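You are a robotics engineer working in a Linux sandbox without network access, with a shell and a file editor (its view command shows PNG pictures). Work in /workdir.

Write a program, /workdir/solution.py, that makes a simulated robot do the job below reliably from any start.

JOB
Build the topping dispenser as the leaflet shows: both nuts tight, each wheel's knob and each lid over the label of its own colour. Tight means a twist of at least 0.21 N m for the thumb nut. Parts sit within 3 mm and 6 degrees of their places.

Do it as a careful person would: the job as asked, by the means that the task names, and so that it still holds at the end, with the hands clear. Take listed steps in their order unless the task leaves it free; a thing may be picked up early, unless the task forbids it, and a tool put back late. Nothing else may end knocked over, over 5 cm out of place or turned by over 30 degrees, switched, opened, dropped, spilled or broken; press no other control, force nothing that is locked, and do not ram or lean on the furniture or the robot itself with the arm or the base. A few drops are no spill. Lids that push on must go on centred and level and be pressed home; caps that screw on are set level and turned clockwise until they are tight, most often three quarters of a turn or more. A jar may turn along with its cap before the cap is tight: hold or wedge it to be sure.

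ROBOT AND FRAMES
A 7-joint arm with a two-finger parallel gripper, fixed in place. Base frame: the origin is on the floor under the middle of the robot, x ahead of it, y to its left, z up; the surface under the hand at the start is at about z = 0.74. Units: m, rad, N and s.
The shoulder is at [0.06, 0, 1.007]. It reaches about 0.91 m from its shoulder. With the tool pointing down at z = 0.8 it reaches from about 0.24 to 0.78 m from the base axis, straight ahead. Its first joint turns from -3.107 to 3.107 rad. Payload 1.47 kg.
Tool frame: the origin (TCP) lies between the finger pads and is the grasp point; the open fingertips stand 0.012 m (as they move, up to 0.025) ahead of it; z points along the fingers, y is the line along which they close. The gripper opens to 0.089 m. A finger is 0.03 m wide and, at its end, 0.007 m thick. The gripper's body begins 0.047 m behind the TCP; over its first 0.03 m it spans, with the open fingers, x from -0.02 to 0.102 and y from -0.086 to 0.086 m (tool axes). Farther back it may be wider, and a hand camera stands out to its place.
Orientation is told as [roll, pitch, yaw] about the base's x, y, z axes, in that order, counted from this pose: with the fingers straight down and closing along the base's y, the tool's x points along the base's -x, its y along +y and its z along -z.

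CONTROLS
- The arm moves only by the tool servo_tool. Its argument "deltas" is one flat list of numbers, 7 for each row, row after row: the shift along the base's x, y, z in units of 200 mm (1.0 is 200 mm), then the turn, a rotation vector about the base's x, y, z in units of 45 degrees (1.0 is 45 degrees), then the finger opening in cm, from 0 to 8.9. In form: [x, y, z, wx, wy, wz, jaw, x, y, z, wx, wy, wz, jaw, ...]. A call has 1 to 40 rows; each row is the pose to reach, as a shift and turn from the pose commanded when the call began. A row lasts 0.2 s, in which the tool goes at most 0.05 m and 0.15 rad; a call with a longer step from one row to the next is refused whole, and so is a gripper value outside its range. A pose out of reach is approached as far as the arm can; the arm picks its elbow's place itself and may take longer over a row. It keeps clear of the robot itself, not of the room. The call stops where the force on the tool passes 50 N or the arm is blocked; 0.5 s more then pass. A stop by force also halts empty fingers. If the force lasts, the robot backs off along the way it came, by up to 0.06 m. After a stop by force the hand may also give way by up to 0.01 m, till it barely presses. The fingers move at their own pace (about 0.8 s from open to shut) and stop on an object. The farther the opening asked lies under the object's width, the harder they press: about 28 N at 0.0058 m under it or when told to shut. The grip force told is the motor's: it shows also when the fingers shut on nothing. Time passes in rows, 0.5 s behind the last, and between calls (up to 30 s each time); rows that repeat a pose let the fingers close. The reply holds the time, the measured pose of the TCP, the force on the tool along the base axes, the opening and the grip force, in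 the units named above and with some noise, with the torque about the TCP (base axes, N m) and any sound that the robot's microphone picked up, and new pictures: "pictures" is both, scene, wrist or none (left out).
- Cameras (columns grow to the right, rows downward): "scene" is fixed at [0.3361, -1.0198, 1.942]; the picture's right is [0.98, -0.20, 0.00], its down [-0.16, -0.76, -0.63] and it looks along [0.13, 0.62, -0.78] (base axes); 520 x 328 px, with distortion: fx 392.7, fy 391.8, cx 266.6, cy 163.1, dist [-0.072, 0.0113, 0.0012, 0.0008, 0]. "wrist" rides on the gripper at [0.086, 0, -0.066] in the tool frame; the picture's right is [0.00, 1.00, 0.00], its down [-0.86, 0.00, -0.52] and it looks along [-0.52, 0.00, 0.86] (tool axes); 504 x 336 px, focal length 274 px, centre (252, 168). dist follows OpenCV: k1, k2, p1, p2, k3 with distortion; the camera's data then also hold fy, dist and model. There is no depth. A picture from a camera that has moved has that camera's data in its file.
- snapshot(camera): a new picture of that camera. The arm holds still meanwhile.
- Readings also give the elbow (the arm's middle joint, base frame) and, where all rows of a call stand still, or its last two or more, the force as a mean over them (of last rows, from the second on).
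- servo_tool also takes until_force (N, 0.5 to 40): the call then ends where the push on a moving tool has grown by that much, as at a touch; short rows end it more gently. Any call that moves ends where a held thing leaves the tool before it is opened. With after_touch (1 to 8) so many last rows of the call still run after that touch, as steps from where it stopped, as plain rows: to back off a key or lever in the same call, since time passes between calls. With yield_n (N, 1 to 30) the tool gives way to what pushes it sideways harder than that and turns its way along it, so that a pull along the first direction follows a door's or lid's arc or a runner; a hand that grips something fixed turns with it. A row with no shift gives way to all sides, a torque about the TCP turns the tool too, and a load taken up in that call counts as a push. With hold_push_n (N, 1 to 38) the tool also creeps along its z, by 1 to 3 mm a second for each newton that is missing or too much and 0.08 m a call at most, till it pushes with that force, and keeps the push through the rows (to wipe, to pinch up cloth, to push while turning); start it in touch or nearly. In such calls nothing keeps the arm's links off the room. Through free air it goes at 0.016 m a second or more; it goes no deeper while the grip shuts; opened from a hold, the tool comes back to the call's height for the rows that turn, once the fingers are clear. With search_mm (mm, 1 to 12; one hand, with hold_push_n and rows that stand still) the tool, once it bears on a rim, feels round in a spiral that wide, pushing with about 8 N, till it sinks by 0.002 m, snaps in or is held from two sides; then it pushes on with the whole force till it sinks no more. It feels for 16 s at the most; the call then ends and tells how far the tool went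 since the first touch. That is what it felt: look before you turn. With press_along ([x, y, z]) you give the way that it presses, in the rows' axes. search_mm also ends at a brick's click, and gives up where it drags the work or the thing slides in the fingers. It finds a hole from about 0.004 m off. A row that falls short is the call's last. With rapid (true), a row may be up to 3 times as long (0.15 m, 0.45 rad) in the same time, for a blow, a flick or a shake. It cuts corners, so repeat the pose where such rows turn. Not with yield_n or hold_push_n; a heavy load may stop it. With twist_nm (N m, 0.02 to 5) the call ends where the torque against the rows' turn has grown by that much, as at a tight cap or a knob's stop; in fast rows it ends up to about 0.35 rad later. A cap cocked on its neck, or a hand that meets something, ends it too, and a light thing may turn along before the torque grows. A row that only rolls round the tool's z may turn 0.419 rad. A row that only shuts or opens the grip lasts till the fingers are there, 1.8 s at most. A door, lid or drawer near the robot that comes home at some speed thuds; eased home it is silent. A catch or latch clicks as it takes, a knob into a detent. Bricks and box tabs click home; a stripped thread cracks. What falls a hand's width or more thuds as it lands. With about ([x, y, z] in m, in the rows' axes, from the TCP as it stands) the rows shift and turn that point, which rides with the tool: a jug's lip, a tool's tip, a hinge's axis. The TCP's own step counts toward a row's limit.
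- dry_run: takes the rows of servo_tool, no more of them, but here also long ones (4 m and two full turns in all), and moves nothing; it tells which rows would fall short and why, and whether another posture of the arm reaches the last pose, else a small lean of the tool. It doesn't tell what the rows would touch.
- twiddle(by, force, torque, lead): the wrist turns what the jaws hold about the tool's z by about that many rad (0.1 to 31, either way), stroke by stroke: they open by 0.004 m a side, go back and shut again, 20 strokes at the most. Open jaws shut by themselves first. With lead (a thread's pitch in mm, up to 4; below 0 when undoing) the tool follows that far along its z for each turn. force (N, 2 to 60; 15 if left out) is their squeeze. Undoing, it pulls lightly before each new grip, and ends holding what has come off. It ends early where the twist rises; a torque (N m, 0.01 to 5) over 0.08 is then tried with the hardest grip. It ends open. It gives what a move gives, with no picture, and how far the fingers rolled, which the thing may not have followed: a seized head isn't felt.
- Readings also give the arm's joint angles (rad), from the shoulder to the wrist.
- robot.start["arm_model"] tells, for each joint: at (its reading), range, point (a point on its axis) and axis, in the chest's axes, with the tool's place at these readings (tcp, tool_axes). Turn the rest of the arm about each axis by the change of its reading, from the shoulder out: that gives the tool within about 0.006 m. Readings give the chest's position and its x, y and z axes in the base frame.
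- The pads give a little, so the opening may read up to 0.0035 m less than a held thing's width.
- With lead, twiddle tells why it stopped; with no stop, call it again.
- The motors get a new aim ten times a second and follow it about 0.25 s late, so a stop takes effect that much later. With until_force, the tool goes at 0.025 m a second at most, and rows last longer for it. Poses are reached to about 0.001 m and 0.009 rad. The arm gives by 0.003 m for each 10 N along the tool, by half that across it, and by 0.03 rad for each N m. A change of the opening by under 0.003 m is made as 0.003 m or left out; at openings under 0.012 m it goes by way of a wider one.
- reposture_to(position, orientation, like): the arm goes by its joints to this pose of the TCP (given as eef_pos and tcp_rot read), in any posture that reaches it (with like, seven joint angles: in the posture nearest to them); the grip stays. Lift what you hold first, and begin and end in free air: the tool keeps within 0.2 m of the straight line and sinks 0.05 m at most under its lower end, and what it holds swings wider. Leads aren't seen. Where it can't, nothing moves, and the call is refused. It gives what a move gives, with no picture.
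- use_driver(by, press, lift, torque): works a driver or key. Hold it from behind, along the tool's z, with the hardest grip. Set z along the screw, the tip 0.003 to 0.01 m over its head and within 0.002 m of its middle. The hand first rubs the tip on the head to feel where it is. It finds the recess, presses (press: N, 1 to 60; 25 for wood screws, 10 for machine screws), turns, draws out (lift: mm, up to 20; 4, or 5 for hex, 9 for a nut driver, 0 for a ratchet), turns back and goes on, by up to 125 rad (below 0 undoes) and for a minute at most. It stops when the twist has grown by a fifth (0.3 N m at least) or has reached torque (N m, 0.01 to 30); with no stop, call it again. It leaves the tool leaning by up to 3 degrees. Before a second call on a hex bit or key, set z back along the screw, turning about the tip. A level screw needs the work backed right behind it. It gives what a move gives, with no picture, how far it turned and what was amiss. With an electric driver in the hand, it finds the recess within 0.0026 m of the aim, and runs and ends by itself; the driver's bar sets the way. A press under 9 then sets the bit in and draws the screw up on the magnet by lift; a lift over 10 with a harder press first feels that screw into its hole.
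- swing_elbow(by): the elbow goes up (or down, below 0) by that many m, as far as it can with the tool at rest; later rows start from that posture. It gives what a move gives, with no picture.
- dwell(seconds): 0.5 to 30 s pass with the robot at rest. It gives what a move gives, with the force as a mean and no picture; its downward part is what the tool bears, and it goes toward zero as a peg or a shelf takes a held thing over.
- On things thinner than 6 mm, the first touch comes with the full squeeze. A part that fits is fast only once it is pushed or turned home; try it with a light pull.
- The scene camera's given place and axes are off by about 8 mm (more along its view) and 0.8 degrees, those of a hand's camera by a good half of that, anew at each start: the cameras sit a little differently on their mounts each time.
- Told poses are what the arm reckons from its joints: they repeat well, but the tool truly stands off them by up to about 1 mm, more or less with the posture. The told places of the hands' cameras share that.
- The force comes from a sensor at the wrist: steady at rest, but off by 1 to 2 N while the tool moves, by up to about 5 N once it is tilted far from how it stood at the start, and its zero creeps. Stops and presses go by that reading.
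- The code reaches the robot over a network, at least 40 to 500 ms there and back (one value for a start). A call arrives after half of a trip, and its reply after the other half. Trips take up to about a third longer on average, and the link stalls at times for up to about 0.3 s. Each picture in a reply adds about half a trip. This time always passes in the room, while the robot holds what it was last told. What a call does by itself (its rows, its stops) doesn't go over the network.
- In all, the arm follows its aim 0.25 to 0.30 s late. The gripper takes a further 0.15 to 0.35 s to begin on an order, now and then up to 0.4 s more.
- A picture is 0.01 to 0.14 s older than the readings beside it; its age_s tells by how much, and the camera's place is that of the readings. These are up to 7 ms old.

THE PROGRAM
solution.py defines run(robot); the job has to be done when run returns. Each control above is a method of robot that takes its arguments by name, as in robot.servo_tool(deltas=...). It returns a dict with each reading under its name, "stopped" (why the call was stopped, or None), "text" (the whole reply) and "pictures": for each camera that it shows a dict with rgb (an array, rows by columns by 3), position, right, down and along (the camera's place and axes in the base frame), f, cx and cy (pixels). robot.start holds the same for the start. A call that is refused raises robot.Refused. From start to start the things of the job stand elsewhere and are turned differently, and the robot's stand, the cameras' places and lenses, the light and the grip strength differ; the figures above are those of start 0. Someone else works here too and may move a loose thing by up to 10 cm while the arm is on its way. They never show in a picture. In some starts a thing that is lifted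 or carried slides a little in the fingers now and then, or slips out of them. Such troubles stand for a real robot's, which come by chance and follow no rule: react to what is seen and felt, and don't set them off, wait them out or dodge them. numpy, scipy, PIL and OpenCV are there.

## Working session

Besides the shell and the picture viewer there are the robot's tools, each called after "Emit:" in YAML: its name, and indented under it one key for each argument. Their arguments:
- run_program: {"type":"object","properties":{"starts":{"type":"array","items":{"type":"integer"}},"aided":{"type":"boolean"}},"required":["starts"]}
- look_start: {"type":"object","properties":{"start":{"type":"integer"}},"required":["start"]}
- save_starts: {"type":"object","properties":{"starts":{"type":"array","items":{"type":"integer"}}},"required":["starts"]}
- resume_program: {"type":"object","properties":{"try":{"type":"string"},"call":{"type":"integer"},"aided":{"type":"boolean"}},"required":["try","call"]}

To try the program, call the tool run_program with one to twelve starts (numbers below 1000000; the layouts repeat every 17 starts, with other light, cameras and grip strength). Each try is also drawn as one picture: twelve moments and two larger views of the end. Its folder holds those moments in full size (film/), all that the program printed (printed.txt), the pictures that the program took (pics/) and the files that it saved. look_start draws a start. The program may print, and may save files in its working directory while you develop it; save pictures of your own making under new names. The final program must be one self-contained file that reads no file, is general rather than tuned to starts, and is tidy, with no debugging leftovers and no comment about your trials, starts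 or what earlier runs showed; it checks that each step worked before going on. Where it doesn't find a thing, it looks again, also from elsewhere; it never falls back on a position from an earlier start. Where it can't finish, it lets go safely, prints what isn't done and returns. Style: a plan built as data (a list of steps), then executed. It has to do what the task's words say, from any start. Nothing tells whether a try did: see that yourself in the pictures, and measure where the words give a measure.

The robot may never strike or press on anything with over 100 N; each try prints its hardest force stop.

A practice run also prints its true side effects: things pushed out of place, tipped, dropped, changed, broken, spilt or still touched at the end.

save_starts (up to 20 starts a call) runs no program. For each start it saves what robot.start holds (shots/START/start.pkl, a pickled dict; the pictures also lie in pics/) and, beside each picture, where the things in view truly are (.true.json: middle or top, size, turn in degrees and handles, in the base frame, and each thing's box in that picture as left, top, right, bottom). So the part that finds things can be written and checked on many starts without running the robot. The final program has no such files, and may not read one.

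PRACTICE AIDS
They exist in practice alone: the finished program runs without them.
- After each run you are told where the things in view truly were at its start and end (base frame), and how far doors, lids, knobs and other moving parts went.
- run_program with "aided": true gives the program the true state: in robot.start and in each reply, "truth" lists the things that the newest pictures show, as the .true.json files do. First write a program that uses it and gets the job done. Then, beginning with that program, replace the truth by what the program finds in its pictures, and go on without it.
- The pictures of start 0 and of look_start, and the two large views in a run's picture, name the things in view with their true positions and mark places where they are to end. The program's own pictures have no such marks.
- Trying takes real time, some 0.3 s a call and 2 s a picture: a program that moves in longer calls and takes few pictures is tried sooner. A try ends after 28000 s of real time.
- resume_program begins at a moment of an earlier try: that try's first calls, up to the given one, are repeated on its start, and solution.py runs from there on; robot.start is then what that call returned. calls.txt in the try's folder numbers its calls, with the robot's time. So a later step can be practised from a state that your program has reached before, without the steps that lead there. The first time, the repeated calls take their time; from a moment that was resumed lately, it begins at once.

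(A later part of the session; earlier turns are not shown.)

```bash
s=s.replace("""    return shape.rectangle(59, 65, 0, corner=4)""","""    for name, z in (("dark", 6), ("clear", 92)):
        shape.tone(name, (-29, 29), (-20, 0, 20), z).tone(name, (-18, 0, 18), (-32, 32), z)
    return shape.rectangle(59, 65, 0, corner=4)""")
s=s.replace("""rod((0, 0, 5.3), (0, 0, 15.6), 14.8).bulk(30, 30, 0, 16)""","""rod((0, 0, 5.3), (0, 0, 15.6), 14.8).bulk(29, 13, 5, 16).bulk(13, 29, 5, 16).bulk(13, 13, 0, 5)""")
s=s.replace(""".bulk(59, 65, 0, 11).bulk(20, 20, 11, 25)""",""".bulk(58, 64, 0, 11).bulk(17, 17, 11, 25)""")
s=s.replace(".bulk(35, 35, 0, 22)",".bulk(32, 32, 0, 22)")
open(p,'w').write(s)

p='src/60_planner.py'; s=open(p).read()
a=s.index("class Planner:")
s=s[:a]+'''@dataclass
class Shift:
    """Brings a thing to another place, with the tool starting at this pose: held in the grasp, or pushed if there is none."""
    thing: Thing
    place: np.ndarray
    tool: np.ndarray
    opening: float
    grasp: Grasp = None


def cheapest(costs, count):
    return [i for i in np.argsort(costs)[:count] if np.isfinite(costs[i])]


class Planner:
    """Finds grasps, parking places and routes that keep the hand and the arm clear of things."""

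    def __init__(self, arm, scene):
        self.arm, self.scene = arm, scene
        self.whim, self.chance = 0.0, np.random.default_rng(0)

    def room(self, tools, opening, things, load=()):
        """For each pose of the tool, the least gap round the hand, the forearm and the load's points."""
        spheres = np.vstack([hand_spheres(opening), *(np.r_[point, 0] for point in load)])
        posture = self.arm.links(tools)
        forearm = posture.wrist[:, None] + np.linspace(0, 0.7, 6)[:, None] * (posture.elbow - posture.wrist)[:, None]
        centres = np.hstack([spheres[:, :3] @ tools[:, :3, :3].transpose(0, 2, 1) + tools[:, None, :3, 3], forearm])
        radii = np.r_[spheres[:, 3], [0.075] * 6]
        gaps = centres[..., 2] - self.scene.table
        for thing in things:
            low, high = thing.points.min(0), thing.points.max(0)
            close = np.maximum(low - centres, centres - high).max(-1) < radii + 0.03
            gaps[close] = np.minimum(gaps[close], thing.distance(centres[close]))
        return (gaps - radii).min(1)

    def strain(self, tools, width, things):
        """How awkward it is to come to each of these poses from above and grip; infinite where it cannot be done.

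        After a failure the whim adds some chance, so that another way gets tried.
        """
        posture = self.arm.links(tools)
        stretch, spin, lean = posture.stretch, np.abs(posture.spin), np.arccos(np.clip(-tools[:, 2, 2], -1, 1))
        fine = ((stretch < Arm.STRETCH) & (stretch > np.minimum(0.16 + 0.4 * lean, 0.34)) & (posture.bend > 0.15)
                & (spin < Arm.SPIN) & (lean < 80 * DEG))
        room = np.where(fine, 1.0, 0.0)
        for back, up in ((0, 0), (0.02, 0), (0.045, 0), (HOVER, 0), (HOVER, 0.06), (HOVER, 0.12)):
            way = tools[room > 1.5 * MM]
            way[:, :3, 3] += back * unit(UP - way[:, :3, 2]) + up * UP
            room[room > 1.5 * MM] = np.minimum(room[room > 1.5 * MM], self.room(way, width + PLAY, things))
        strain = (np.maximum(1 - room / (7 * MM), 0) + 20 * np.maximum(stretch - 0.62, 0) + 3 * np.maximum(0.3 - stretch, 0)
                  + 0.03 * spin + np.maximum(spin - 2.6, 0) + lean + self.whim * self.chance.random(len(tools)))
        return np.where(room > 1.5 * MM, strain, np.inf)

    def costs(self, kind, pose, things, onward=0.0):
        """The cost of each of a kind's grasps for a part at this pose, with the cost of what is to follow."""
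        widths, tools = np.array([grasp.width for grasp in kind.grasps]), pose @ np.array([grasp.tool for grasp in kind.grasps])
        costs = np.array([grasp.cost for grasp in kind.grasps]) + onward
        for width in set(widths):
            chosen = (widths == width) & np.isfinite(costs)
            costs[chosen] += self.strain(tools[chosen], width, things)
        return costs

    def seating_costs(self, seat, things):
        """The cost of ending in the seat with each grasp."""
        turned = seat.releases(self.scene.stand)
        return np.array([self.strain(turned @ grasp.tool, grasp.width, things).min() if grasp.upright else np.inf
                         for grasp in seat.kind.grasps])

    @staticmethod
    def leans(kind, lying):
        """How far the hand leans in each grasp of a part that lies so; infinite where it would meet the table."""
        def lean(grasp):
            tool, spheres = lying @ grasp.tool, hand_spheres(grasp.width + PLAY)
            clear = (carry(tool, spheres[:, :3])[:, 2] - spheres[:, 3]).min() > 1.5 * MM
            return np.pi - tilt(tool) if clear else np.inf

        return np.array([lean(grasp) for grasp in kind.grasps])

    def best_grasp(self, thing, onward=0.0):
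        """The cost of the best grasp for the thing where it lies, and that grasp."""
        costs = self.costs(thing.kind, thing.pose, self.scene.without(thing), onward)
        return costs.min(), thing.kind.grasps[costs.argmin()]

    # ---- getting at parts that cannot be taken as they lie

    def parking_places(self, thing, lying, others):
        """Poses for the thing, lying so on bare table; the roomiest and handiest first."""
        chart = self.scene.chart
        edge = ndimage.distance_transform_edt(self.scene.bare) * Chart.CELL
        free = np.minimum(6 * edge, ndimage.distance_transform_edt(~self.scene.covered(others)) * Chart.CELL)
        spots = chart.places(8 * np.argwhere(free[::8, ::8] > 0.025)[:, ::-1])
        poses = np.tile([flat(z=self.scene.table, yaw=2 * np.pi * part) for part in steps(18)], (len(spots), 1, 1))
        poses[:, :2, 3] = np.repeat(spots, 18, 0)
        outline = np.unique(carry(lying, thing.kind.shape.filling)[:, :2].round(3), axis=0)
        cells = chart.cells(outline @ poses[:, :2, :2].transpose(0, 2, 1) + poses[:, None, :2, 3])
        gap = free[cells[..., 1], cells[..., 0]].min(1)
        radius, way = (np.linalg.norm(poses[:, :2, 3] - point[:2], axis=1) for point in (self.arm.shoulder, thing.middle))
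        order = np.argsort(3 * np.abs(radius - 0.57) + 0.8 * way - 15 * np.minimum(gap, 0.06))
        return poses[order[gap[order] > 10 * MM]] @ lying

    def parking(self, thing, others, onward, future=(), avoid=()):
        """A grasp and a place from where the thing can be taken as the onward costs ask, or else be stood up."""
        kind, upright = thing.kind, thing.kind.lying(np.eye(3))
        picks = self.costs(kind, thing.pose, others)
        stages = [(upright, onward)]
        if tilt(thing.pose) > 30 * DEG:
            stages += [(kind.lying(*stage), 0.0 if stage[1] else self.leans(kind, upright)) for stage in kind.stages]
        for lying, later in stages if np.isfinite(picks).any() else ():
            leans = self.leans(kind, lying)
            firsts = cheapest(picks + leans, 10)
            later = later + np.array([grasp.cost for grasp in kind.grasps])
            seconds = cheapest(later + leans, 12)
            places = self.parking_places(thing, lying, [*others, *avoid]) if firsts and seconds else ()
            for batch in (places[i:i + 200] for i in range(0, len(places), 200)):
                costs = picks[firsts, None] + self.strains(kind, firsts, batch, others)
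                fine = np.isfinite(costs).any(0)
                costs[:, fine] += (later[seconds, None] + self.strains(kind, seconds, batch[fine], [*others, *future])).min(0)
                which, where = np.unravel_index(costs.argmin(), costs.shape)
                if np.isfinite(costs[which, where]):
                    grasp = kind.grasps[firsts[which]]
                    return Shift(thing, batch[where], thing.pose @ grasp.tool, grasp.width + PLAY, grasp)
        return None

    def strains(self, kind, indices, places, things):
        return np.array([self.strain(places @ kind.grasps[i].tool, kind.grasps[i].width, things) for i in indices])

    def refuge(self, thing, tool, width):
        """A place to put down a thing that is held with the tool at this pose in its frame."""
        others = self.scene.without(thing)
        for stage in [(np.eye(3), 0), *thing.kind.stages, (thing.pose[:3, :3], 0)]:
            places = self.parking_places(thing, thing.kind.lying(*stage), others)[:1500]
            costs = self.strain(places @ tool, width, others) + np.arange(len(places)) / 1000
            if np.isfinite(costs).any():
                return places[costs.argmin()]
        raise Trouble(f"there is no place to put down the {thing.kind.name}")

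    def pushing(self, thing, others):
        """A push with the fingers that slides the thing over the table to where it can be gripped."""
        inward = heading(self.arm.shoulder - thing.middle)
        for distance, angle in itertools.product((0.06, 0.1, 0.15), sorted(range(-165, 181, 15), key=abs)):
            way = turn((inward + angle * DEG) * UP)[:, 0]
            path = [Thing(thing.kind, shifted(thing.pose, part * distance * way)) for part in steps(4)]
            column, row = self.scene.chart.cells(path[-1].middle)
            if (self.scene.area[row, column] and min(each.gap(others) for each in path) > min(thing.gap(others), 0) - 2 * MM
                    and all(np.isfinite(self.costs(thing.kind, each.pose, others)).any() for each in path[-2:])):
                opening = np.clip(0.4 * np.ptp(thing.points @ np.cross(UP, way)), 0.016, 0.07)
                tools = self.pushers(thing, way, opening)
                costs = self.strain(tools, opening - PLAY, [thing, *others]) + 20 * tools[:, 2, 3]
                for part in steps(3):
                    costs += self.strain(frame(part * (distance + 0.01) * way) @ tools, opening - PLAY, others) / 3
                if np.isfinite(costs).any():
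                    return Shift(thing, path[-1].pose, tools[costs.argmin()], opening)
        return None

    def pushers(self, thing, way, opening):
        """Poses with the fingertips low down and just behind the thing."""
        tools, fingers = [], hand_spheres(opening)
        fingers = fingers[fingers[:, 2] > 0]
        for lean, spin in itertools.product((0, 20, 30, 40, 50, -20, -35), range(0, 360, 90)):
            rotation = turn(lean * DEG * np.cross(UP, way)) @ turn((heading(way) + spin * DEG) * UP) @ FINGERS_DOWN
            tips = np.r_[fingertip(opening) * rotation[:2, 2], (fingers[:, :3] @ rotation[2] - fingers[:, 3]).min()]
            tools += [frame(np.r_[thing.middle[:2], thing.points[:, 2].min() + height] - back * way - tips, rotation)
                      for back in np.arange(0.01, 0.22, 0.005) for height in (5 * MM, 17 * MM)]
        tools = np.array(tools)
        return tools[self.room(frame(0.016 * way) @ tools, opening, [thing]) < -MM]

    def remedy(self, thing, onward, future=()):
        """A shift of the thing, or of one in its way, that helps toward taking it as the onward costs ask."""
        around = sorted(self.scene.loose(), key=lambda other: -1 if other is thing else other.gap([thing]))
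        for count, other in enumerate(around[:7], 1):
            others = self.scene.without(*around[:count])
            shift = self.parking(thing, others, onward, future) or self.pushing(thing, others)
            if shift and other is not thing:
                upright = np.array([0 if grasp.upright else np.inf for grasp in other.kind.grasps])
                needed = Thing(HAND, shift.tool), Thing(thing.kind, shift.place)
                shift = self.parking(other, self.scene.without(other), upright, future, needed)
            if shift:
                return shift
        raise Trouble(f"there is no way to take the {thing.kind.name}")

    # ---- routes

    def gaps(self, poses, things, load=()):
        return self.room(np.array(poses), max(self.arm.opening, self.arm.jaw), things, load)

    def lifted(self, pose):
        """The pose, raised till there is ample room round the hand."""
        poses = self.arm.drawn_in([shifted(pose, rise * UP) for rise in np.arange(0, 0.3, 0.015)])
        return poses[np.argmax(np.minimum(self.gaps(poses, self.scene.things), 0.025))]

    def route(self, goal):
        """For the empty hand: up, across above all loose things and whatever else is on the way, and down."""
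        start, things = self.arm.aim, self.scene.things
        if near(start, goal, 0.12, 5 * DEG) and self.gaps(self.arm.line(start, goal, 0.01), things).min() > 0.012:
            return self.arm.line(start, goal, 0.04)
        for height in max(start[2, 3], goal[2, 3], self.scene.table + 0.145) + np.arange(0, 0.32, 0.02):
            up, over = (shifted(pose, (height - pose[2, 3]) * UP) for pose in (start, goal))
            across = self.arm.arc(up, over)
            if self.gaps(across, things).min() > 0.022:
                break
        return self.with_ends([up, *across], goal)

    def with_ends(self, across, goal):
        """Adds the way straight up to the first pose and straight down from the last, with a halt at the corners."""
        rise, fall = self.arm.line(self.arm.aim, across[0], 0.04), self.arm.line(across[-1], goal, 0.04)
        return ((rise + rise[-1:] if across[0][2, 3] > self.arm.aim[2, 3] + 3 * MM else []) + across[1:]
                + (across[-1:] + fall if across[-1][2, 3] > goal[2, 3] + MM else []))

    def carrying_route(self, goal, thing, load):
        """With a part in hand: low and over bare table for as long as can be, so that a fall does the least harm."""
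        start, things, chart = self.arm.aim, self.scene.without(thing), self.scene.chart
        hazards = self.scene.hazards(things)
        margin = np.clip(self.gaps([goal], things, load)[0] - 4 * MM, 0.01, 0.02)

        def risk(poses):
            points = load @ poses[:, :3, :3].transpose(0, 2, 1) + poses[:, None, :3, 3]
            cells = chart.cells(points)
            harm = hazards[cells[..., 1], cells[..., 0]].mean(1) * (points[..., 2].min(1) - self.scene.table + 0.02)
            return np.linalg.norm(np.diff(poses[:, :3, 3], axis=0), axis=1) @ (harm[1:] + harm[:-1])

        ways = [self.ground_way(corners, goal, load) for corners in self.detours(start[:2, 3], goal[:2, 3])]
        ways = [self.over_things(way, goal, things, load, margin) for way in [ways[0], *sorted(ways[1:], key=risk)[:4]]]
        return self.with_ends(list(min(ways, key=lambda way: risk(np.array([start, *way, goal])))), goal)

    def detours(self, start, goal):
        """The corners of ways over the table: the straight one, and others that come to the goal from all sides."""
        shoulder = self.arm.shoulder[:2]
        ways = [[start, start + 0.9 * (goal - start), goal]]
        for angle, far, aside in itertools.product(range(0, 360, 45), (0.11, 0.15), (-0.12, -0.06, 0, 0.06, 0.12)):
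            gate = goal + far * (self.scene.stand.pose[:3, :3] @ turn(angle * DEG * UP))[:2, 0]
            corners = [(start + gate) / 2 + aside * unit(gate - start)[::-1] * (1, -1), gate]
            if all(0.28 < length(corner - shoulder) < 0.72 for corner in corners):
                ways.append([start, *corners, goal])
        return ways

    def ground_way(self, corners, goal, load):
        """Poses along the corners with the load just above the table. The hand has done its turning by the last corner."""
        a, b = self.arm.ends(self.arm.aim, goal)
        lengths = np.linalg.norm(np.diff(corners, axis=0), axis=1) + MM
        turned = np.minimum(np.r_[0, np.cumsum(lengths)] / lengths[:-1].sum(), 1)
        stops = [np.r_[heading(out), length(out), (a + part * (b - a))[2:]]
                 for out, part in zip(corners - self.arm.shoulder[:2], turned)]
        stops[-2][3] = np.clip(b[3] + stops[-2][0] - b[0], -3, 3)
        figures = stops[:1]
        for (one, other), distance in zip(itertools.pairwise(stops), lengths):
            bearing, _, _, spin, *lean = other - one
            figures += [one + part * (other - one) for part in steps(max(distance / 0.03, length((bearing - spin, *lean)) / 0.135))]
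        poses = np.array([self.arm.pose_at(*each) for each in figures])
        poses[:, 2, 3] = self.scene.table + 0.035 - (poses[:, 2, :3] @ load.T).min(1)
        return poses

    def over_things(self, poses, goal, things, load, margin):
        """Raises the poses to a way that climbs no sooner and no higher than the things beneath it ask for."""
        rises = np.arange(0, 0.33, 0.015)
        trials = self.arm.drawn_in(np.vstack([frame(rise * UP) @ poses for rise in rises]))
        tight = self.gaps(trials, things, load).reshape(len(rises), -1) < margin
        heights = poses[:, 2, 3] + (tight * (rises[:, None] + rises[1])).max(0)
        heights[0], heights[-1] = self.arm.aim[2, 3], goal[2, 3]
        along = np.r_[0, np.cumsum(np.linalg.norm(np.diff(poses[:, :2, 3], axis=0), axis=1))]
        heights = (heights - 2 * np.maximum(np.abs(along - along[:, None]) - 0.032, 0)).max(1)
        poses = poses.copy()
        poses[:, 2, 3] = np.minimum(np.maximum.accumulate(heights), np.maximum.accumulate(heights[::-1])[::-1])
        return self.arm.drawn_in(poses)


'''
s=s.replace('''"""Where a part belongs, in mm in the stand's frame, and what sort of thing carries it there."""
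    kind: Kind
    on: Kind
''','''"""Where a part belongs, in mm in the stand's frame."""
    kind: Kind
''')
open(p,'w').write(s)

p='src/50_scene.py'; s=open(p).read()
s=s.replace('''    def lacking(self''','''    def hazards(self, things):
        """A map of how bad it would be for a part to fall there."""
        hazards = np.where(self.bare, 1.0, 2.0) + 0.3 * ndimage.distance_transform_edt(~self.area)
        behind = carry(self.stand.pose, list(itertools.product((-0.17, 0.17), (0, 0.25), (0,))))
        hazards[self.chart.hull(behind)] += 3
        for thing in things:
            harm = 1 + 40 * np.ptp(thing.points[:, 2]) if thing in self.loose() else 4 if thing is self.stand else 10
            hazards = np.maximum(hazards, harm * self.covered([thing], 0.015))
        return hazards

    def lacking(self''')
open(p,'w').write(s)
p='src/27_kinds.py'; s=open(p).read()
s=s.replace("def hand_spheres(","@lru_cache\ndef hand_spheres(")
open(p,'w').write(s)
p='src/10_geom.py'; s=open(p).read()
s=s.replace("import cached_property","import cached_property, lru_cache")
open(p,'w').write(s)
E
cat > src/70_job.py <<'E'
# ---------------------------------------------------------------- the job

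NUT_TORQUE, NUT_PITCH = 0.3, 1.25
ON_THE_TABLE = (0, 8 * MM, 16 * MM)


class Job:
    def __init__(self, robot):
        self.arm, self.scene = Arm(robot), Scene()
        self.planner = Planner(self.arm, self.scene)
        self.held, self.grasp, self.in_hand = None, None, None
        self.focus, self.seat, self.filled = None, None, {}

    # ---- moving and looking

    def go(self, goal):
        if self.held:
            self.arm.move(self.planner.carrying_route(goal, self.held, carry(self.in_hand, self.held.kind.shape.filling)))
        else:
            self.arm.move(self.planner.route(goal))

    def back_off(self, by=HOVER):
        self.arm.move_to(backed_off(self.arm.aim, by))

    def straighten_up(self):
        """Raises the hand above everything and brings the arm into its usual posture."""
        bearing, radius, z, spin, *_ = self.arm.polar(self.arm.pose)
        height = self.scene.table + 0.37
        self.arm.move(self.arm.line(self.arm.aim, shifted(self.arm.aim, (height - z) * UP), 0.04))
        self.arm.unwind(self.arm.pose_at(bearing, np.clip(radius, 0.4, 0.55), height, np.clip(spin, -90 * DEG, 90 * DEG)))

    def overlook(self, bearing, way, radius):
        """A picture from high up, looking round the shoulder one way or the other."""
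        pose = self.arm.pose_at(bearing, radius, self.scene.table + 0.31, way * 90 * DEG, 0, -4 * DEG)
        self.go(pose @ frame(rotation=turn(12 * DEG * LEFT)))
        if self.arm.jaw < Arm.OPEN:
            self.arm.set_jaw(Arm.OPEN)
        return self.arm.look()

    def look_at(self, point, distance, angles):
        """Pictures with the point in their middle. Each has the hand's spin, and a nod toward looking straight down."""
        views = []
        for spin, nod in angles[::self.ways()[0]]:
            rotation = self.arm.pose_at(heading(point - self.arm.shoulder), 0, 0, spin * DEG)[:3, :3] @ turn(nod * DEG * LEFT)
            pose = frame(point - rotation @ carry(self.arm.eye.mount, distance * unit(UP - 0.15 * LEFT)), rotation)
            self.go(self.planner.lifted(pose))
            views.append(self.arm.look())
        return views

    def ways(self):
        """The two ways in which the camera can be turned, the nearer one first."""
        return (1, -1) if self.arm.reply["joint angles"][6] > 0 else (-1, 1)

    def sweep(self, offset=0):
        middle = heading(self.scene.stand.middle - self.arm.shoulder)
        return [self.overlook(middle + way * (angle + offset) * DEG, way, 0.58 + 0.03 * way)
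                for way in self.ways() for angle in range(-66, 50, 22)]

    def look_round(self, point):
        bearing, radius = self.arm.polar(frame(point, FINGERS_DOWN))[:2]
        radius = np.clip(radius, 0.42, 0.59)
        return [self.overlook(bearing + way * back / radius, way, radius + out)
                for way in self.ways() for back, out in ((-0.26, 0), (-0.16, 0.06), (-0.08, -0.06), (0.03, 0))]

    def glance(self, hover, kind):
        """A second picture from beside the pose; it takes in the near end of a long part."""
        inward = np.sign(hover[:3, 1] @ (self.arm.shoulder - hover[:3, 3]))
        self.go(self.planner.lifted(hover @ frame((max(kind.shape.filling[:, 0].max() - 0.07, 0), 0.05 * inward, -0.03))))
        return self.arm.look()

    # ---- finding things

    def find_stand(self):
        ahead = self.arm.polar(self.arm.pose)[0]
        for way, angle in itertools.product(self.ways(), (-15, -40, 10, -65, 35, -90, 60)):
            self.scene.things = []
            view = self.overlook(ahead + way * angle * DEG, way, 0.5)
            for stand in self.scene.sightings(self.scene.chart_of([view], view.pose[:3, 3], 0.8), STAND)[:1]:
                stand.mounted, self.scene.stand, self.scene.things = True, stand, [stand]
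                angles = (150, 20), (80, 0), (10, 20), (-40, -10), (-90, 25), (-150, 0)
                if self.scene.calibrate(self.look_at(stand.middle, 0.27, angles)) > 0.7:
                    return
        raise Trouble("the stand is not to be seen")

    def find_parts(self):
        views = []
        for offset in (0, 11):
            views += self.sweep(offset)
            self.scene.take_stock(views)
            if not self.scene.missing():
                return
        self.comb(views)

    def search(self, point):
        """Looks again, first round the point and then everywhere, till all parts are accounted for."""
        views = self.look_round(point)
        self.scene.review(views)
        if self.seat and self.seat.kind in self.scene.missing():
            self.examine([Thing(self.seat.kind, self.seat.releases(self.scene.stand)[0])], views, GOOD_FIT)
        self.hunt(views, point, 0.2, ON_THE_TABLE)
        along = np.clip(carry(inverse(self.scene.stand.pose), point)[0], -0.12, 0.12)
        self.hunt_on_dispenser(views, along)
        if self.scene.missing():
            views += self.sweep()
            self.scene.review(views)
            self.comb(views)

    def comb(self, views):
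        """Searches all of the table and the dispenser for the parts that are missing."""
        middle = heading(self.scene.stand.middle - self.arm.shoulder)
        for angle, radius in itertools.product((0, 28, -28, 56, -56), (0.4, 0.72)):
            self.hunt(views, self.arm.pose_at(middle + angle * DEG, radius, 0, 0)[:3, 3], 0.19, ON_THE_TABLE)
        for along in (-0.12, 0, 0.12):
            self.hunt_on_dispenser(views, along)
        if self.scene.missing():
            raise Trouble(f"not found: {', '.join(kind.name for kind in self.scene.missing())}")

    def hunt_on_dispenser(self, views, along):
        top = max(thing.points[:, 2].max() for thing in self.scene.built()) - self.scene.table
        self.hunt(views, carry(self.scene.stand.pose, (along, 0, 0)), 0.07, np.arange(24 * MM, top + 8 * MM, 8 * MM))

    def hunt(self, views, centre, reach, rises):
        for kind in self.scene.missing():
            while self.scene.lacking(kind) and self.examine(self.scene.rummage(kind, views, centre, reach, rises), views):
                pass

    def examine(self, guesses, views, least=FAIR_FIT):
        """Looks closely at the likeliest guesses. Returns whether one of them is a missing part."""
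        rated = [thing for merit, thing in self.scene.weigh(guesses, views) if merit > least]
        for _ in range(2):
            if not rated:
                break
            kind, middle, height = rated[0].kind, rated[0].middle, rated[0].points[:, 2].min() - self.scene.table
            here = [thing for thing in rated if length(thing.middle - middle) < 0.04]
            rated = [thing for thing in rated if thing not in here]
            close = self.look_at(middle, 0.28 if kind.long else 0.2, ((150, 10), (60, 0), (-20, 20), (-110, 0)))
            rises = np.add(ON_THE_TABLE, max(height - 8 * MM, 0))
            for merit, thing in self.scene.weigh(here[:8] + self.scene.rummage(kind, close, middle, 0.03, rises), views + close)[:1]:
                self.scene.settle(thing, views + close)
                if merit > GOOD_FIT - 0.05 and thing.station in self.scene.lacking(kind):
                    self.scene.things.append(thing)
                    return True
        return False

    # ---- taking and moving parts

    def surround(self, thing, tool, opening):
        """Brings the open fingers to this pose in the thing's frame, after a last look at the thing."""
        kind, self.focus = thing.kind, thing.middle
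        if self.arm.wound_up():
            self.straighten_up()
        self.arm.jaw, hover = opening, backed_off(thing.pose @ tool)
        views = [self.glance(hover, kind)] if kind in (TRAY, GRATE) else []
        self.go(hover)
        doubt = spread(2, 1, 1, 2) if kind is BRIDGE else spread(2, 0, 0, 3 * (kind is not NUT or tilt(thing.pose) > 30 * DEG))
        pose, share = self.scene.fit(thing, views + [self.arm.look()], doubt, reaches=(5, 3, 2, 2))
        if share < FAIR_FIT - 0.2 * self.planner.whim:
            raise self.lose(thing, "is not where it was")
        thing.pose, tool = pose, pose @ tool
        if self.arm.feel_to(tool, 6, backed_off(tool, HOVER - 5 * MM)) > 2.5 * MM:
            raise self.lose(thing, "could not be reached: the hand met something")

    def lose(self, thing, reason):
        """Forgets where the thing is, so that it will be looked for."""
        self.scene.things, self.focus = self.scene.without(thing), thing.middle
        return Trouble(f"the {thing.kind.name} {reason}")

    def pick(self, thing, grasp):
        self.surround(thing, grasp.tool, grasp.width + PLAY)
        self.arm.set_jaw(grasp.width - 10 * MM)
        if abs(self.arm.opening - grasp.width + MM) > 3.5 * MM:
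            raise self.lose(thing, "was not between the fingers")
        self.held, self.grasp, self.in_hand = thing, grasp, inverse(grasp.tool)
        if thing.gap(self.scene.built()) > 3 * MM:
            self.back_off(LIFT)
        elif self.arm.feel_to(backed_off(self.arm.aim, LIFT), 12) > 5 * MM:
            self.let_go()
            raise self.lose(thing, "is stuck")

    def let_go(self):
        self.held.pose, self.held = self.arm.pose @ self.in_hand, None
        self.arm.set_jaw(self.grasp.width + PLAY)

    def check_grip(self, view):
        """Measures how the part sits in the fingers; it may have slid or swivelled between the pads."""
        thing, camera = self.held, inverse(view.pose) @ view.tool
        pivot, doubt = fingertip(self.grasp.width) * UP, np.r_[3 * MM, MM, 3 * MM, DEG, 4 * DEG, DEG]

        def fit(aside, down, swivel):
            return fit_edges([(view, thing.kind.shape, ())], lambda x: [camera @ nudged(self.in_hand, x, pivot)], doubt,
                             (8, 6, 4, 3, 2, 2), (aside * MM, 0, down * MM, 0, swivel * DEG, 0))[:2]

        step, share = fit(0, 0, 0)
        slides = itertools.product((-5, 0, 5), (0, 5, 10), (-8, 0, 8)) if share < 0.6 else ((-5, 0, 0), (5, 0, 0), (0, 5, 0))
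        farther = max(itertools.starmap(fit, slides), key=lambda result: result[1])
        if farther[1] > share + 0.06:
            step, share = farther
        if share < POOR_FIT or not self.arm.squeezing:
            raise Trouble(f"the {thing.kind.name} has slipped in the fingers")
        self.in_hand = nudged(self.in_hand, step, pivot)
        thing.pose = view.tool @ self.in_hand
        return share

    def lower(self, place):
        """Sets the held part down and lets go. A part that is let go askew has to be looked for afterwards."""
        thing, tool = self.held, shifted(place @ inverse(self.in_hand), -1.5 * MM * UP)
        self.focus = carry(place, thing.kind.shape.middle)
        if self.arm.feel_to(tool, 3, backed_off(tool, LIFT - 5 * MM)) > 12 * MM:
            self.scene.bare &= ~self.scene.covered([Thing(thing.kind, place)], 0.02)
            raise Trouble(f"something is in the way where the {thing.kind.name} was to be put down")
        self.let_go()
        if tilt(place) > DEG:
            self.scene.things.remove(thing)
        else:
            thing.pose = flat(*thing.pose[:2, 3], place[2, 3], heading(thing.pose[:, 0]))
        self.back_off()

    def rearrange(self, shift):
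        thing = shift.thing
        if shift.grasp:
            self.pick(thing, shift.grasp)
            self.go(backed_off(shift.place @ shift.grasp.tool, LIFT))
            self.check_grip(self.arm.look())
            self.lower(shift.place)
        else:
            way = difference(thing.pose, shift.place)[0]
            self.surround(thing, inverse(thing.pose) @ shift.tool, shift.opening)
            self.scene.things.remove(thing)
            self.focus = thing.middle + way
            self.arm.feel_to(shifted(self.arm.aim, way + 0.01 * unit(way)), 12)
            self.arm.move_to(shifted(self.arm.aim, -0.008 * unit(way)))
            self.back_off()
        if self.scene.missing():
            self.search(self.focus)

    def fetch(self, seat):
        """Takes a part for the seat in hand, in a grasp that it can be mounted with."""
        for _ in range(7):
            choices = [thing for thing in self.scene.loose() if seat.takes(thing)]
            onward = self.planner.seating_costs(seat, self.scene.without(*choices))
            thing = min(choices, key=lambda each: (each.gap(self.scene.built()) > 3 * MM, self.planner.best_grasp(each, onward)[0],
                                                   self.planner.best_grasp(each)[0]))
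            cost, grasp = self.planner.best_grasp(thing, onward)
            if np.isfinite(cost):
                return self.pick(thing, grasp)
            self.rearrange(self.planner.remedy(thing, onward))
        raise Trouble(f"there is no way to take the {seat.kind.name}")

    def bring_forward(self, seats):
        """Parks those parts elsewhere that the growing dispenser would cut off from the hand."""
        for thing in self.scene.loose():
            last = max(i for i, seat in enumerate(seats) if seat.takes(thing))
            future = [Thing(seat.kind, seat.pose(self.scene.stand)) for seat in seats[:last]]
            fixed = self.scene.without(*self.scene.loose()) + future
            if thing in self.scene.things and not np.isfinite(self.planner.costs(thing.kind, thing.pose, fixed)).any():
                self.rearrange(self.planner.remedy(thing, self.planner.seating_costs(seats[last], fixed), future))
                return self.bring_forward(seats)

    # ---- mounting

    def insert(self, seat):
        """Brings the held part over its seat, aims anew and lowers it. Returns how far above its place it stopped."""
        kind, others = seat.kind, self.scene.without(self.held)
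        tools = seat.releases(self.scene.stand) @ inverse(self.in_hand)
        turning = np.abs(self.arm.links(tools).spin - self.arm.reply["joint angles"][6])
        which = np.argmin(self.planner.strain(tools, self.grasp.width, others) + 0.02 * turning)
        self.go(shifted(tools[which], (kind.entry + 25) * MM * UP))
        self.focus, view = tools[which, :3, 3], self.arm.look()
        self.check_grip(view)
        self.scene.follow_dispenser([view])
        tool = seat.releases(self.scene.stand)[which] @ inverse(self.in_hand)
        if self.planner.room(tool[None], self.grasp.width + PLAY, others)[0] < -MM:
            raise Trouble(f"the {kind.name} has slid too far in the fingers")
        beyond = 0 if kind is GRATE else 4 * MM
        self.arm.move_to(shifted(tool, (kind.entry + 6) * MM * UP))
        high = self.arm.feel_to(shifted(tool, -beyond * UP), 4) - beyond
        if kind.push and high > 1.8 * MM:
            self.arm.press(kind.push, search_mm=3.0)
        if kind in (HOPPER, LID):
            self.arm.press(kind.push)
            if 1.5 * MM < self.arm.pose[2, 3] - tool[2, 3] < (kind.entry - 2) * MM:
                self.arm.press(35)
        return self.arm.pose[2, 3] - tool[2, 3]

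    def set_in(self, seat):
        """Fetches a part, puts it in the seat and opens the fingers."""
        self.seat = seat
        self.fetch(seat)
        thing = self.held
        for _ in range(3):
            if self.insert(seat) < 0.5 * seat.kind.entry * MM:
                self.let_go()
                return thing
            self.back_off(0.035)
        raise Trouble(f"the {seat.kind.name} does not go in")

    def confirm(self, seat, thing):
        """Draws the hand back and measures whether the part sits in its place."""
        self.back_off()
        thing.pose[2, 3] = seat.pose(self.scene.stand)[2, 3]
        views = [self.arm.look(), self.glance(self.arm.aim, thing.kind)]
        self.scene.follow_dispenser(views)
        thing.pose, share = self.scene.fit(thing, views, spread(2, 3, 2, 2), (frame(), flat(z=4 * MM)), (5, 4, 3, 2, 2))
        if share < POOR_FIT or not seat.holds(thing, self.scene.stand):
            raise self.lose(thing, "does not sit in its place")
        thing.mounted, self.filled[seat], self.seat = True, thing, None

    def mount(self, seat):
        self.confirm(seat, self.set_in(seat))

    def screw_on(self, seat):
        """Sets a nut on its stud, runs it down and tightens it. One that is on the stud already is first eased off."""
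        foot = seat.pose(self.scene.stand)[:3, 3]
        nut = next((nut for nut in self.scene.loose(NUT) if length(nut.pose[:3, 3] - foot - 4 * MM * UP) < 7 * MM), None)
        if nut:
            grasp = self.planner.best_grasp(nut, self.planner.seating_costs(seat, self.scene.without(nut)))[1]
            self.surround(nut, grasp.tool, grasp.width + PLAY)
            self.twiddle(-3.0, 2 * NUT_TORQUE)
        else:
            nut = self.set_in(seat)
        height = np.clip(nut.pose[2, 3] - foot[2], 0, NUT.drop * MM)
        for _ in range(5):
            tool = flat(*foot[:2], foot[2] + height) @ NUT.grasps[0].tool
            self.arm.move_to(frame(tool[:3, 3], turn(heading(-self.arm.aim[:, 0]) * UP) @ FINGERS_DOWN))
            stopped = self.twiddle(20.0, NUT_TORQUE)
            if "torque" in stopped:
                return self.confirm(seat, nut)
            if "nothing" in stopped:
                break
            height = max(height - self.arm.reply["fingers rolled"] / (2 * np.pi) * NUT_PITCH * MM, 0)
        raise self.lose(nut, "does not get tight")

    def twiddle(self, angle, torque):
        stopped = self.arm.call("twiddle", by=angle, force=15.0, torque=torque, lead=float(np.copysign(NUT_PITCH, angle)))
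        return stopped or ""

    def inspect(self):
        """Measures once more that every part which can be seen sits in its place."""
        views = self.look_round(self.scene.stand.middle)
        self.scene.follow_dispenser(views)
        for seat, thing in self.filled.items():
            pose, share = self.scene.fit(thing, views, spread(1, 1, 1, 1))
            if share > GOOD_FIT and not seat.holds(Thing(thing.kind, pose), self.scene.stand) or self.scene.gone(thing, views):
                print(f"The {seat.kind.name} at {seat.x} mm along the stand may have left its place.")

    # ---- when something goes wrong

    def empty_hand(self):
        if self.held:
            self.held.pose = self.arm.pose @ self.in_hand
        if self.held and self.arm.squeezing:
            place = self.planner.refuge(self.held, inverse(self.in_hand), self.grasp.width)
            self.back_off(0.03)
            self.go(backed_off(place @ inverse(self.in_hand), LIFT))
            self.lower(place)
            return
        if self.held:
            self.lose(self.held, "fell")
            self.held = None
        elif self.arm.squeezing:
            self.arm.set_jaw(self.arm.opening + PLAY)
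        if self.arm.pose[2, 3] < self.scene.table + 0.3:
            self.back_off()

    def recover(self):
        """Empties the hand and finds out anew where things are."""
        self.empty_hand()
        self.straighten_up()
        if self.focus is not None:
            self.search(self.focus)

    def withdraw(self):
        """Leaves the hand empty, open and well clear of everything."""
        self.empty_hand()
        self.straighten_up()
        self.arm.jaw = Arm.OPEN
        bearing, _, z, spin, *_ = self.arm.polar(self.arm.aim)
        self.go(self.arm.pose_at(bearing, 0.35, z, spin))


E
cat > src/80_plan.py <<'E'
# ---------------------------------------------------------------- the plan, in the leaflet's order

BASE_SEATS = [Seat(TRAY, 0, 14), Seat(GRATE, 0, 17.5)]
UPPER_SEATS = [
    Seat(BRIDGE, 0, 100),
    *(Seat(NUT, x, 108) for x in POSTS),
    *(Seat(CHUTE, x, 86) for x in STATIONS),
    *(Seat(WHEEL, x, 114.6, y=MIDLINE - 9) for x in STATIONS),
    *(Seat(HOPPER, x, 138) for x in STATIONS),
    *(Seat(LID, x, 229) for x in STATIONS),
]


def mounting(seats):
    return [(f"mount the {seat.kind.name} at {seat.x} mm along the stand", Job.screw_on if seat.kind is NUT else Job.mount, seat)
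            for seat in seats]


PLAN = [
    ("raise the arm", Job.straighten_up),
    ("find the stand and read its labels", Job.find_stand),
    ("find the parts", Job.find_parts),
    *mounting(BASE_SEATS),
    ("bring forward the parts behind the stand", Job.bring_forward, UPPER_SEATS),
    *mounting(UPPER_SEATS),
    ("inspect the dispenser", Job.inspect),
]
ATTEMPTS = 6


def carry_out(job, title, action, *arguments):
    """Does one step, recovering and trying again where it goes wrong. Returns whether it got done."""
    for attempt in range(ATTEMPTS):
        job.planner.whim = min(0.15 * attempt, 0.5)
        try:
            if attempt and action is not Job.withdraw:
                job.recover()
            action(job, *arguments)
            return True
        except Trouble as trouble:
            print(f"{title}: {trouble}")
    return False


def run(robot):
    job = Job(robot)
    left = list(itertools.dropwhile(lambda step: carry_out(job, *step), PLAN))
    carry_out(job, "withdraw the hand", Job.withdraw)
    print(f"Not done: {'; '.join(title for title, *_ in left)}." if left else "The dispenser is built.")
E
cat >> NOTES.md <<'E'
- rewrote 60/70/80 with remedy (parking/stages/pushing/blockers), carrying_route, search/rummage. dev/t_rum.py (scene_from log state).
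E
cat dev/t_plan.py
```

```text
exec(open('/workdir/dev/lib.py').read())
from types import SimpleNamespace as NS
for i in range(17):
    arm=Arm(NS(start=pickle.load(open(f'/workdir/shots/{i}/start.pkl','rb')))); s=Scene(); pl=Planner(arm,s)
    for t in truth(i):
        k=[k for k in PARTS+(STAND,) if t['name'].endswith(k.name)][0]
        s.things.append(Thing(k,flat(*t['centre'][:2],.752 if k is BRIDGE else .74,t['yaw']*DEG),mounted=k is STAND))
        if k is STAND: s.stand=s.things[-1]
    seats=BASE_SEATS+UPPER_SEATS; order=[x.kind for x in seats]; out=[]; t0=time.time()
    for t in s.loose():
        last=max(j for j,x in enumerate(seats) if x.takes(t)); fut=[s.stand]+[Thing(x.kind,x.pose(s.stand)) for x in seats[:last]]
        later=[o for o in s.loose() if order.index(o.kind)>order.index(t.kind)]
        on=pl.seating_costs(seats[last],fut+later); c=pl.costs(t.kind,t.pose,fut+later); r=length((t.middle-arm.shoulder)[:2])
        if not np.isfinite(on.min()): out.append(f'{t.kind.name}:NOSEAT')
        if np.isfinite((c+on).min()): continue
        if np.isfinite(c.min()): out.append(f'{t.kind.name}({r:.2f}):park {c.min():.1f}'); continue
        if np.isfinite(pl.costs(t.kind,t.pose,fut).min()): out.append(f'{t.kind.name}({r:.2f}):BLOCKED'); continue
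        if np.isfinite(pl.costs(t.kind,t.pose,s.without(t)).min()): out.append(f'{t.kind.name}({r:.2f}):EARLY'); continue
        if np.isfinite(pl.costs(t.kind,t.pose,[s.stand]).min()): out.append(f'{t.kind.name}({r:.2f}):EARLY+BLOCKED'); continue
        out.append(f'{t.kind.name}({r:.2f}):UNREACH {arm.links(t.pose@np.array([g.tool for g in t.kind.grasps]))[2].min():.3f}')
    print(i,' | '.join(out),round(time.time()-t0,1))
```

```bash
cd /workdir && ls -la . src dev && wc -l src/*.py && cat dev/build.sh
```

```text
.:
total 124
drwxr-xr-x  9 agent agent  4096 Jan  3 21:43 .
drwxr-xr-x 22 root  root   4096 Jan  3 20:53 ..
drwxr-xr-x  2 agent agent  4096 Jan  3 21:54 dev
drwxr-xr-x  2 agent agent  4096 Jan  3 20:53 pics
drwxr-xr-x 19 agent agent  4096 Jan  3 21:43 runs
drwxr-xr-x 19 agent agent  4096 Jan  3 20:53 shots
-rw-r--r--  1 agent agent 77997 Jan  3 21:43 solution.py
drwxr-xr-x  2 agent agent  4096 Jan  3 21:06 src
drwxr-xr-x  3 agent agent  4096 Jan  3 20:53 start0
-rw-r--r--  1 agent agent  1214 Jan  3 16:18 tmp1.py
drwxr-xr-x  2 agent agent  4096 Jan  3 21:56 v

dev:
total 140
drwxr-xr-x 2 agent agent 4096 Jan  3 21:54 .
drwxr-xr-x 9 agent agent 4096 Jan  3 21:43 ..
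-rw-r--r-- 1 agent agent 4201 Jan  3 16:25 base.py
-rwxr-xr-x 1 agent agent  225 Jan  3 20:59 build.sh
-rw-r--r-- 1 agent agent 5177 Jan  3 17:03 dims.py
-rw-r--r-- 1 agent agent 3921 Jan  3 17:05 dims2.py
-rw-r--r-- 1 agent agent  256 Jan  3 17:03 err0.npy
-rw-r--r-- 1 agent agent  275 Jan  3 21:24 lenient.py
-rw-r--r-- 1 agent agent 3368 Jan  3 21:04 lib.py
-rwxr-xr-x 1 agent agent  226 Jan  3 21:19 notes.sh
-rw-r--r-- 1 agent agent  919 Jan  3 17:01 ortho.py
-rw-r--r-- 1 agent agent  455 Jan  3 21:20 pics.py
-rw-r--r-- 1 agent agent  904 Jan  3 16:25 sheet.py
-rw-r--r-- 1 agent agent  626 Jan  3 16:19 t1.py
-rw-r--r-- 1 agent agent 1409 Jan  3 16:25 t2.py
-rw-r--r-- 1 agent agent  561 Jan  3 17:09 t3.py
-rw-r--r-- 1 agent agent 1405 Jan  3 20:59 t4.py
-rw-r--r-- 1 agent agent 1612 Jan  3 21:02 t5.py
-rw-r--r-- 1 agent agent  867 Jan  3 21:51 t_close.py
-rw-r--r-- 1 agent agent 2120 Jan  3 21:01 t_det.py
-rw-r--r-- 1 agent agent  607 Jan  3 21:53 t_elbow.py
-rw-r--r-- 1 agent agent  513 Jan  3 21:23 t_inhand.py
-rw-r--r-- 1 agent agent  663 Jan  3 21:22 t_moved.py
-rw-r--r-- 1 agent agent  887 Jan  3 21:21 t_noise.py
-rw-r--r-- 1 agent agent 1683 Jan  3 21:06 t_plan.py
-rw-r--r-- 1 agent agent 2416 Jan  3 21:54 t_rum.py
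-rw-r--r-- 1 agent agent  578 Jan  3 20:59 t_stand.py
-rw-r--r-- 1 agent agent  580 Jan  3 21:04 t_stock.py
-rw-r--r-- 1 agent agent 2065 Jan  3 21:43 topple.py
-rw-r--r-- 1 agent agent 4315 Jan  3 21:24 trace.py
-rw-r--r-- 1 agent agent  301 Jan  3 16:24 truth.py
-rw-r--r-- 1 agent agent 1449 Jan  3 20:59 wrap.py

src:
total 124
drwxr-xr-x 2 agent agent  4096 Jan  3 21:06 .
drwxr-xr-x 9 agent agent  4096 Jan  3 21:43 ..
-rw-r--r-- 1 agent agent  2561 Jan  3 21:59 10_geom.py
-rw-r--r-- 1 agent agent  5452 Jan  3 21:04 20_shape.py
-rw-r--r-- 1 agent agent  6068 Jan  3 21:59 25_parts.py
-rw-r--r-- 1 agent agent  6746 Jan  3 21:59 27_kinds.py
-rw-r--r-- 1 agent agent  9146 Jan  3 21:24 30_view.py
-rw-r--r-- 1 agent agent  6321 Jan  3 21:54 35_chart.py
-rw-r--r-- 1 agent agent  8057 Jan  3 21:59 40_arm.py
-rw-r--r-- 1 agent agent 13830 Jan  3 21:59 50_scene.py
-rw-r--r-- 1 agent agent 17639 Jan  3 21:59 60_planner.py
-rw-r--r-- 1 agent agent 19348 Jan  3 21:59 70_job.py
-rw-r--r-- 1 agent agent  1741 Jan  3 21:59 80_plan.py
  101 src/10_geom.py
  115 src/20_shape.py
  118 src/25_parts.py
  129 src/27_kinds.py
  180 src/30_view.py
  104 src/35_chart.py
  170 src/40_arm.py
  262 src/50_scene.py
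  293 src/60_planner.py
  380 src/70_job.py
   49 src/80_plan.py
 1901 total
#!/bin/bash
# build.sh            -> final solution.py ; build.sh a.py b.py -> with dev files appended
cd /workdir; cat src/*.py "$@" > solution.py; python -m py_compile solution.py && rm -rf __pycache__ && wc -l solution.py
```

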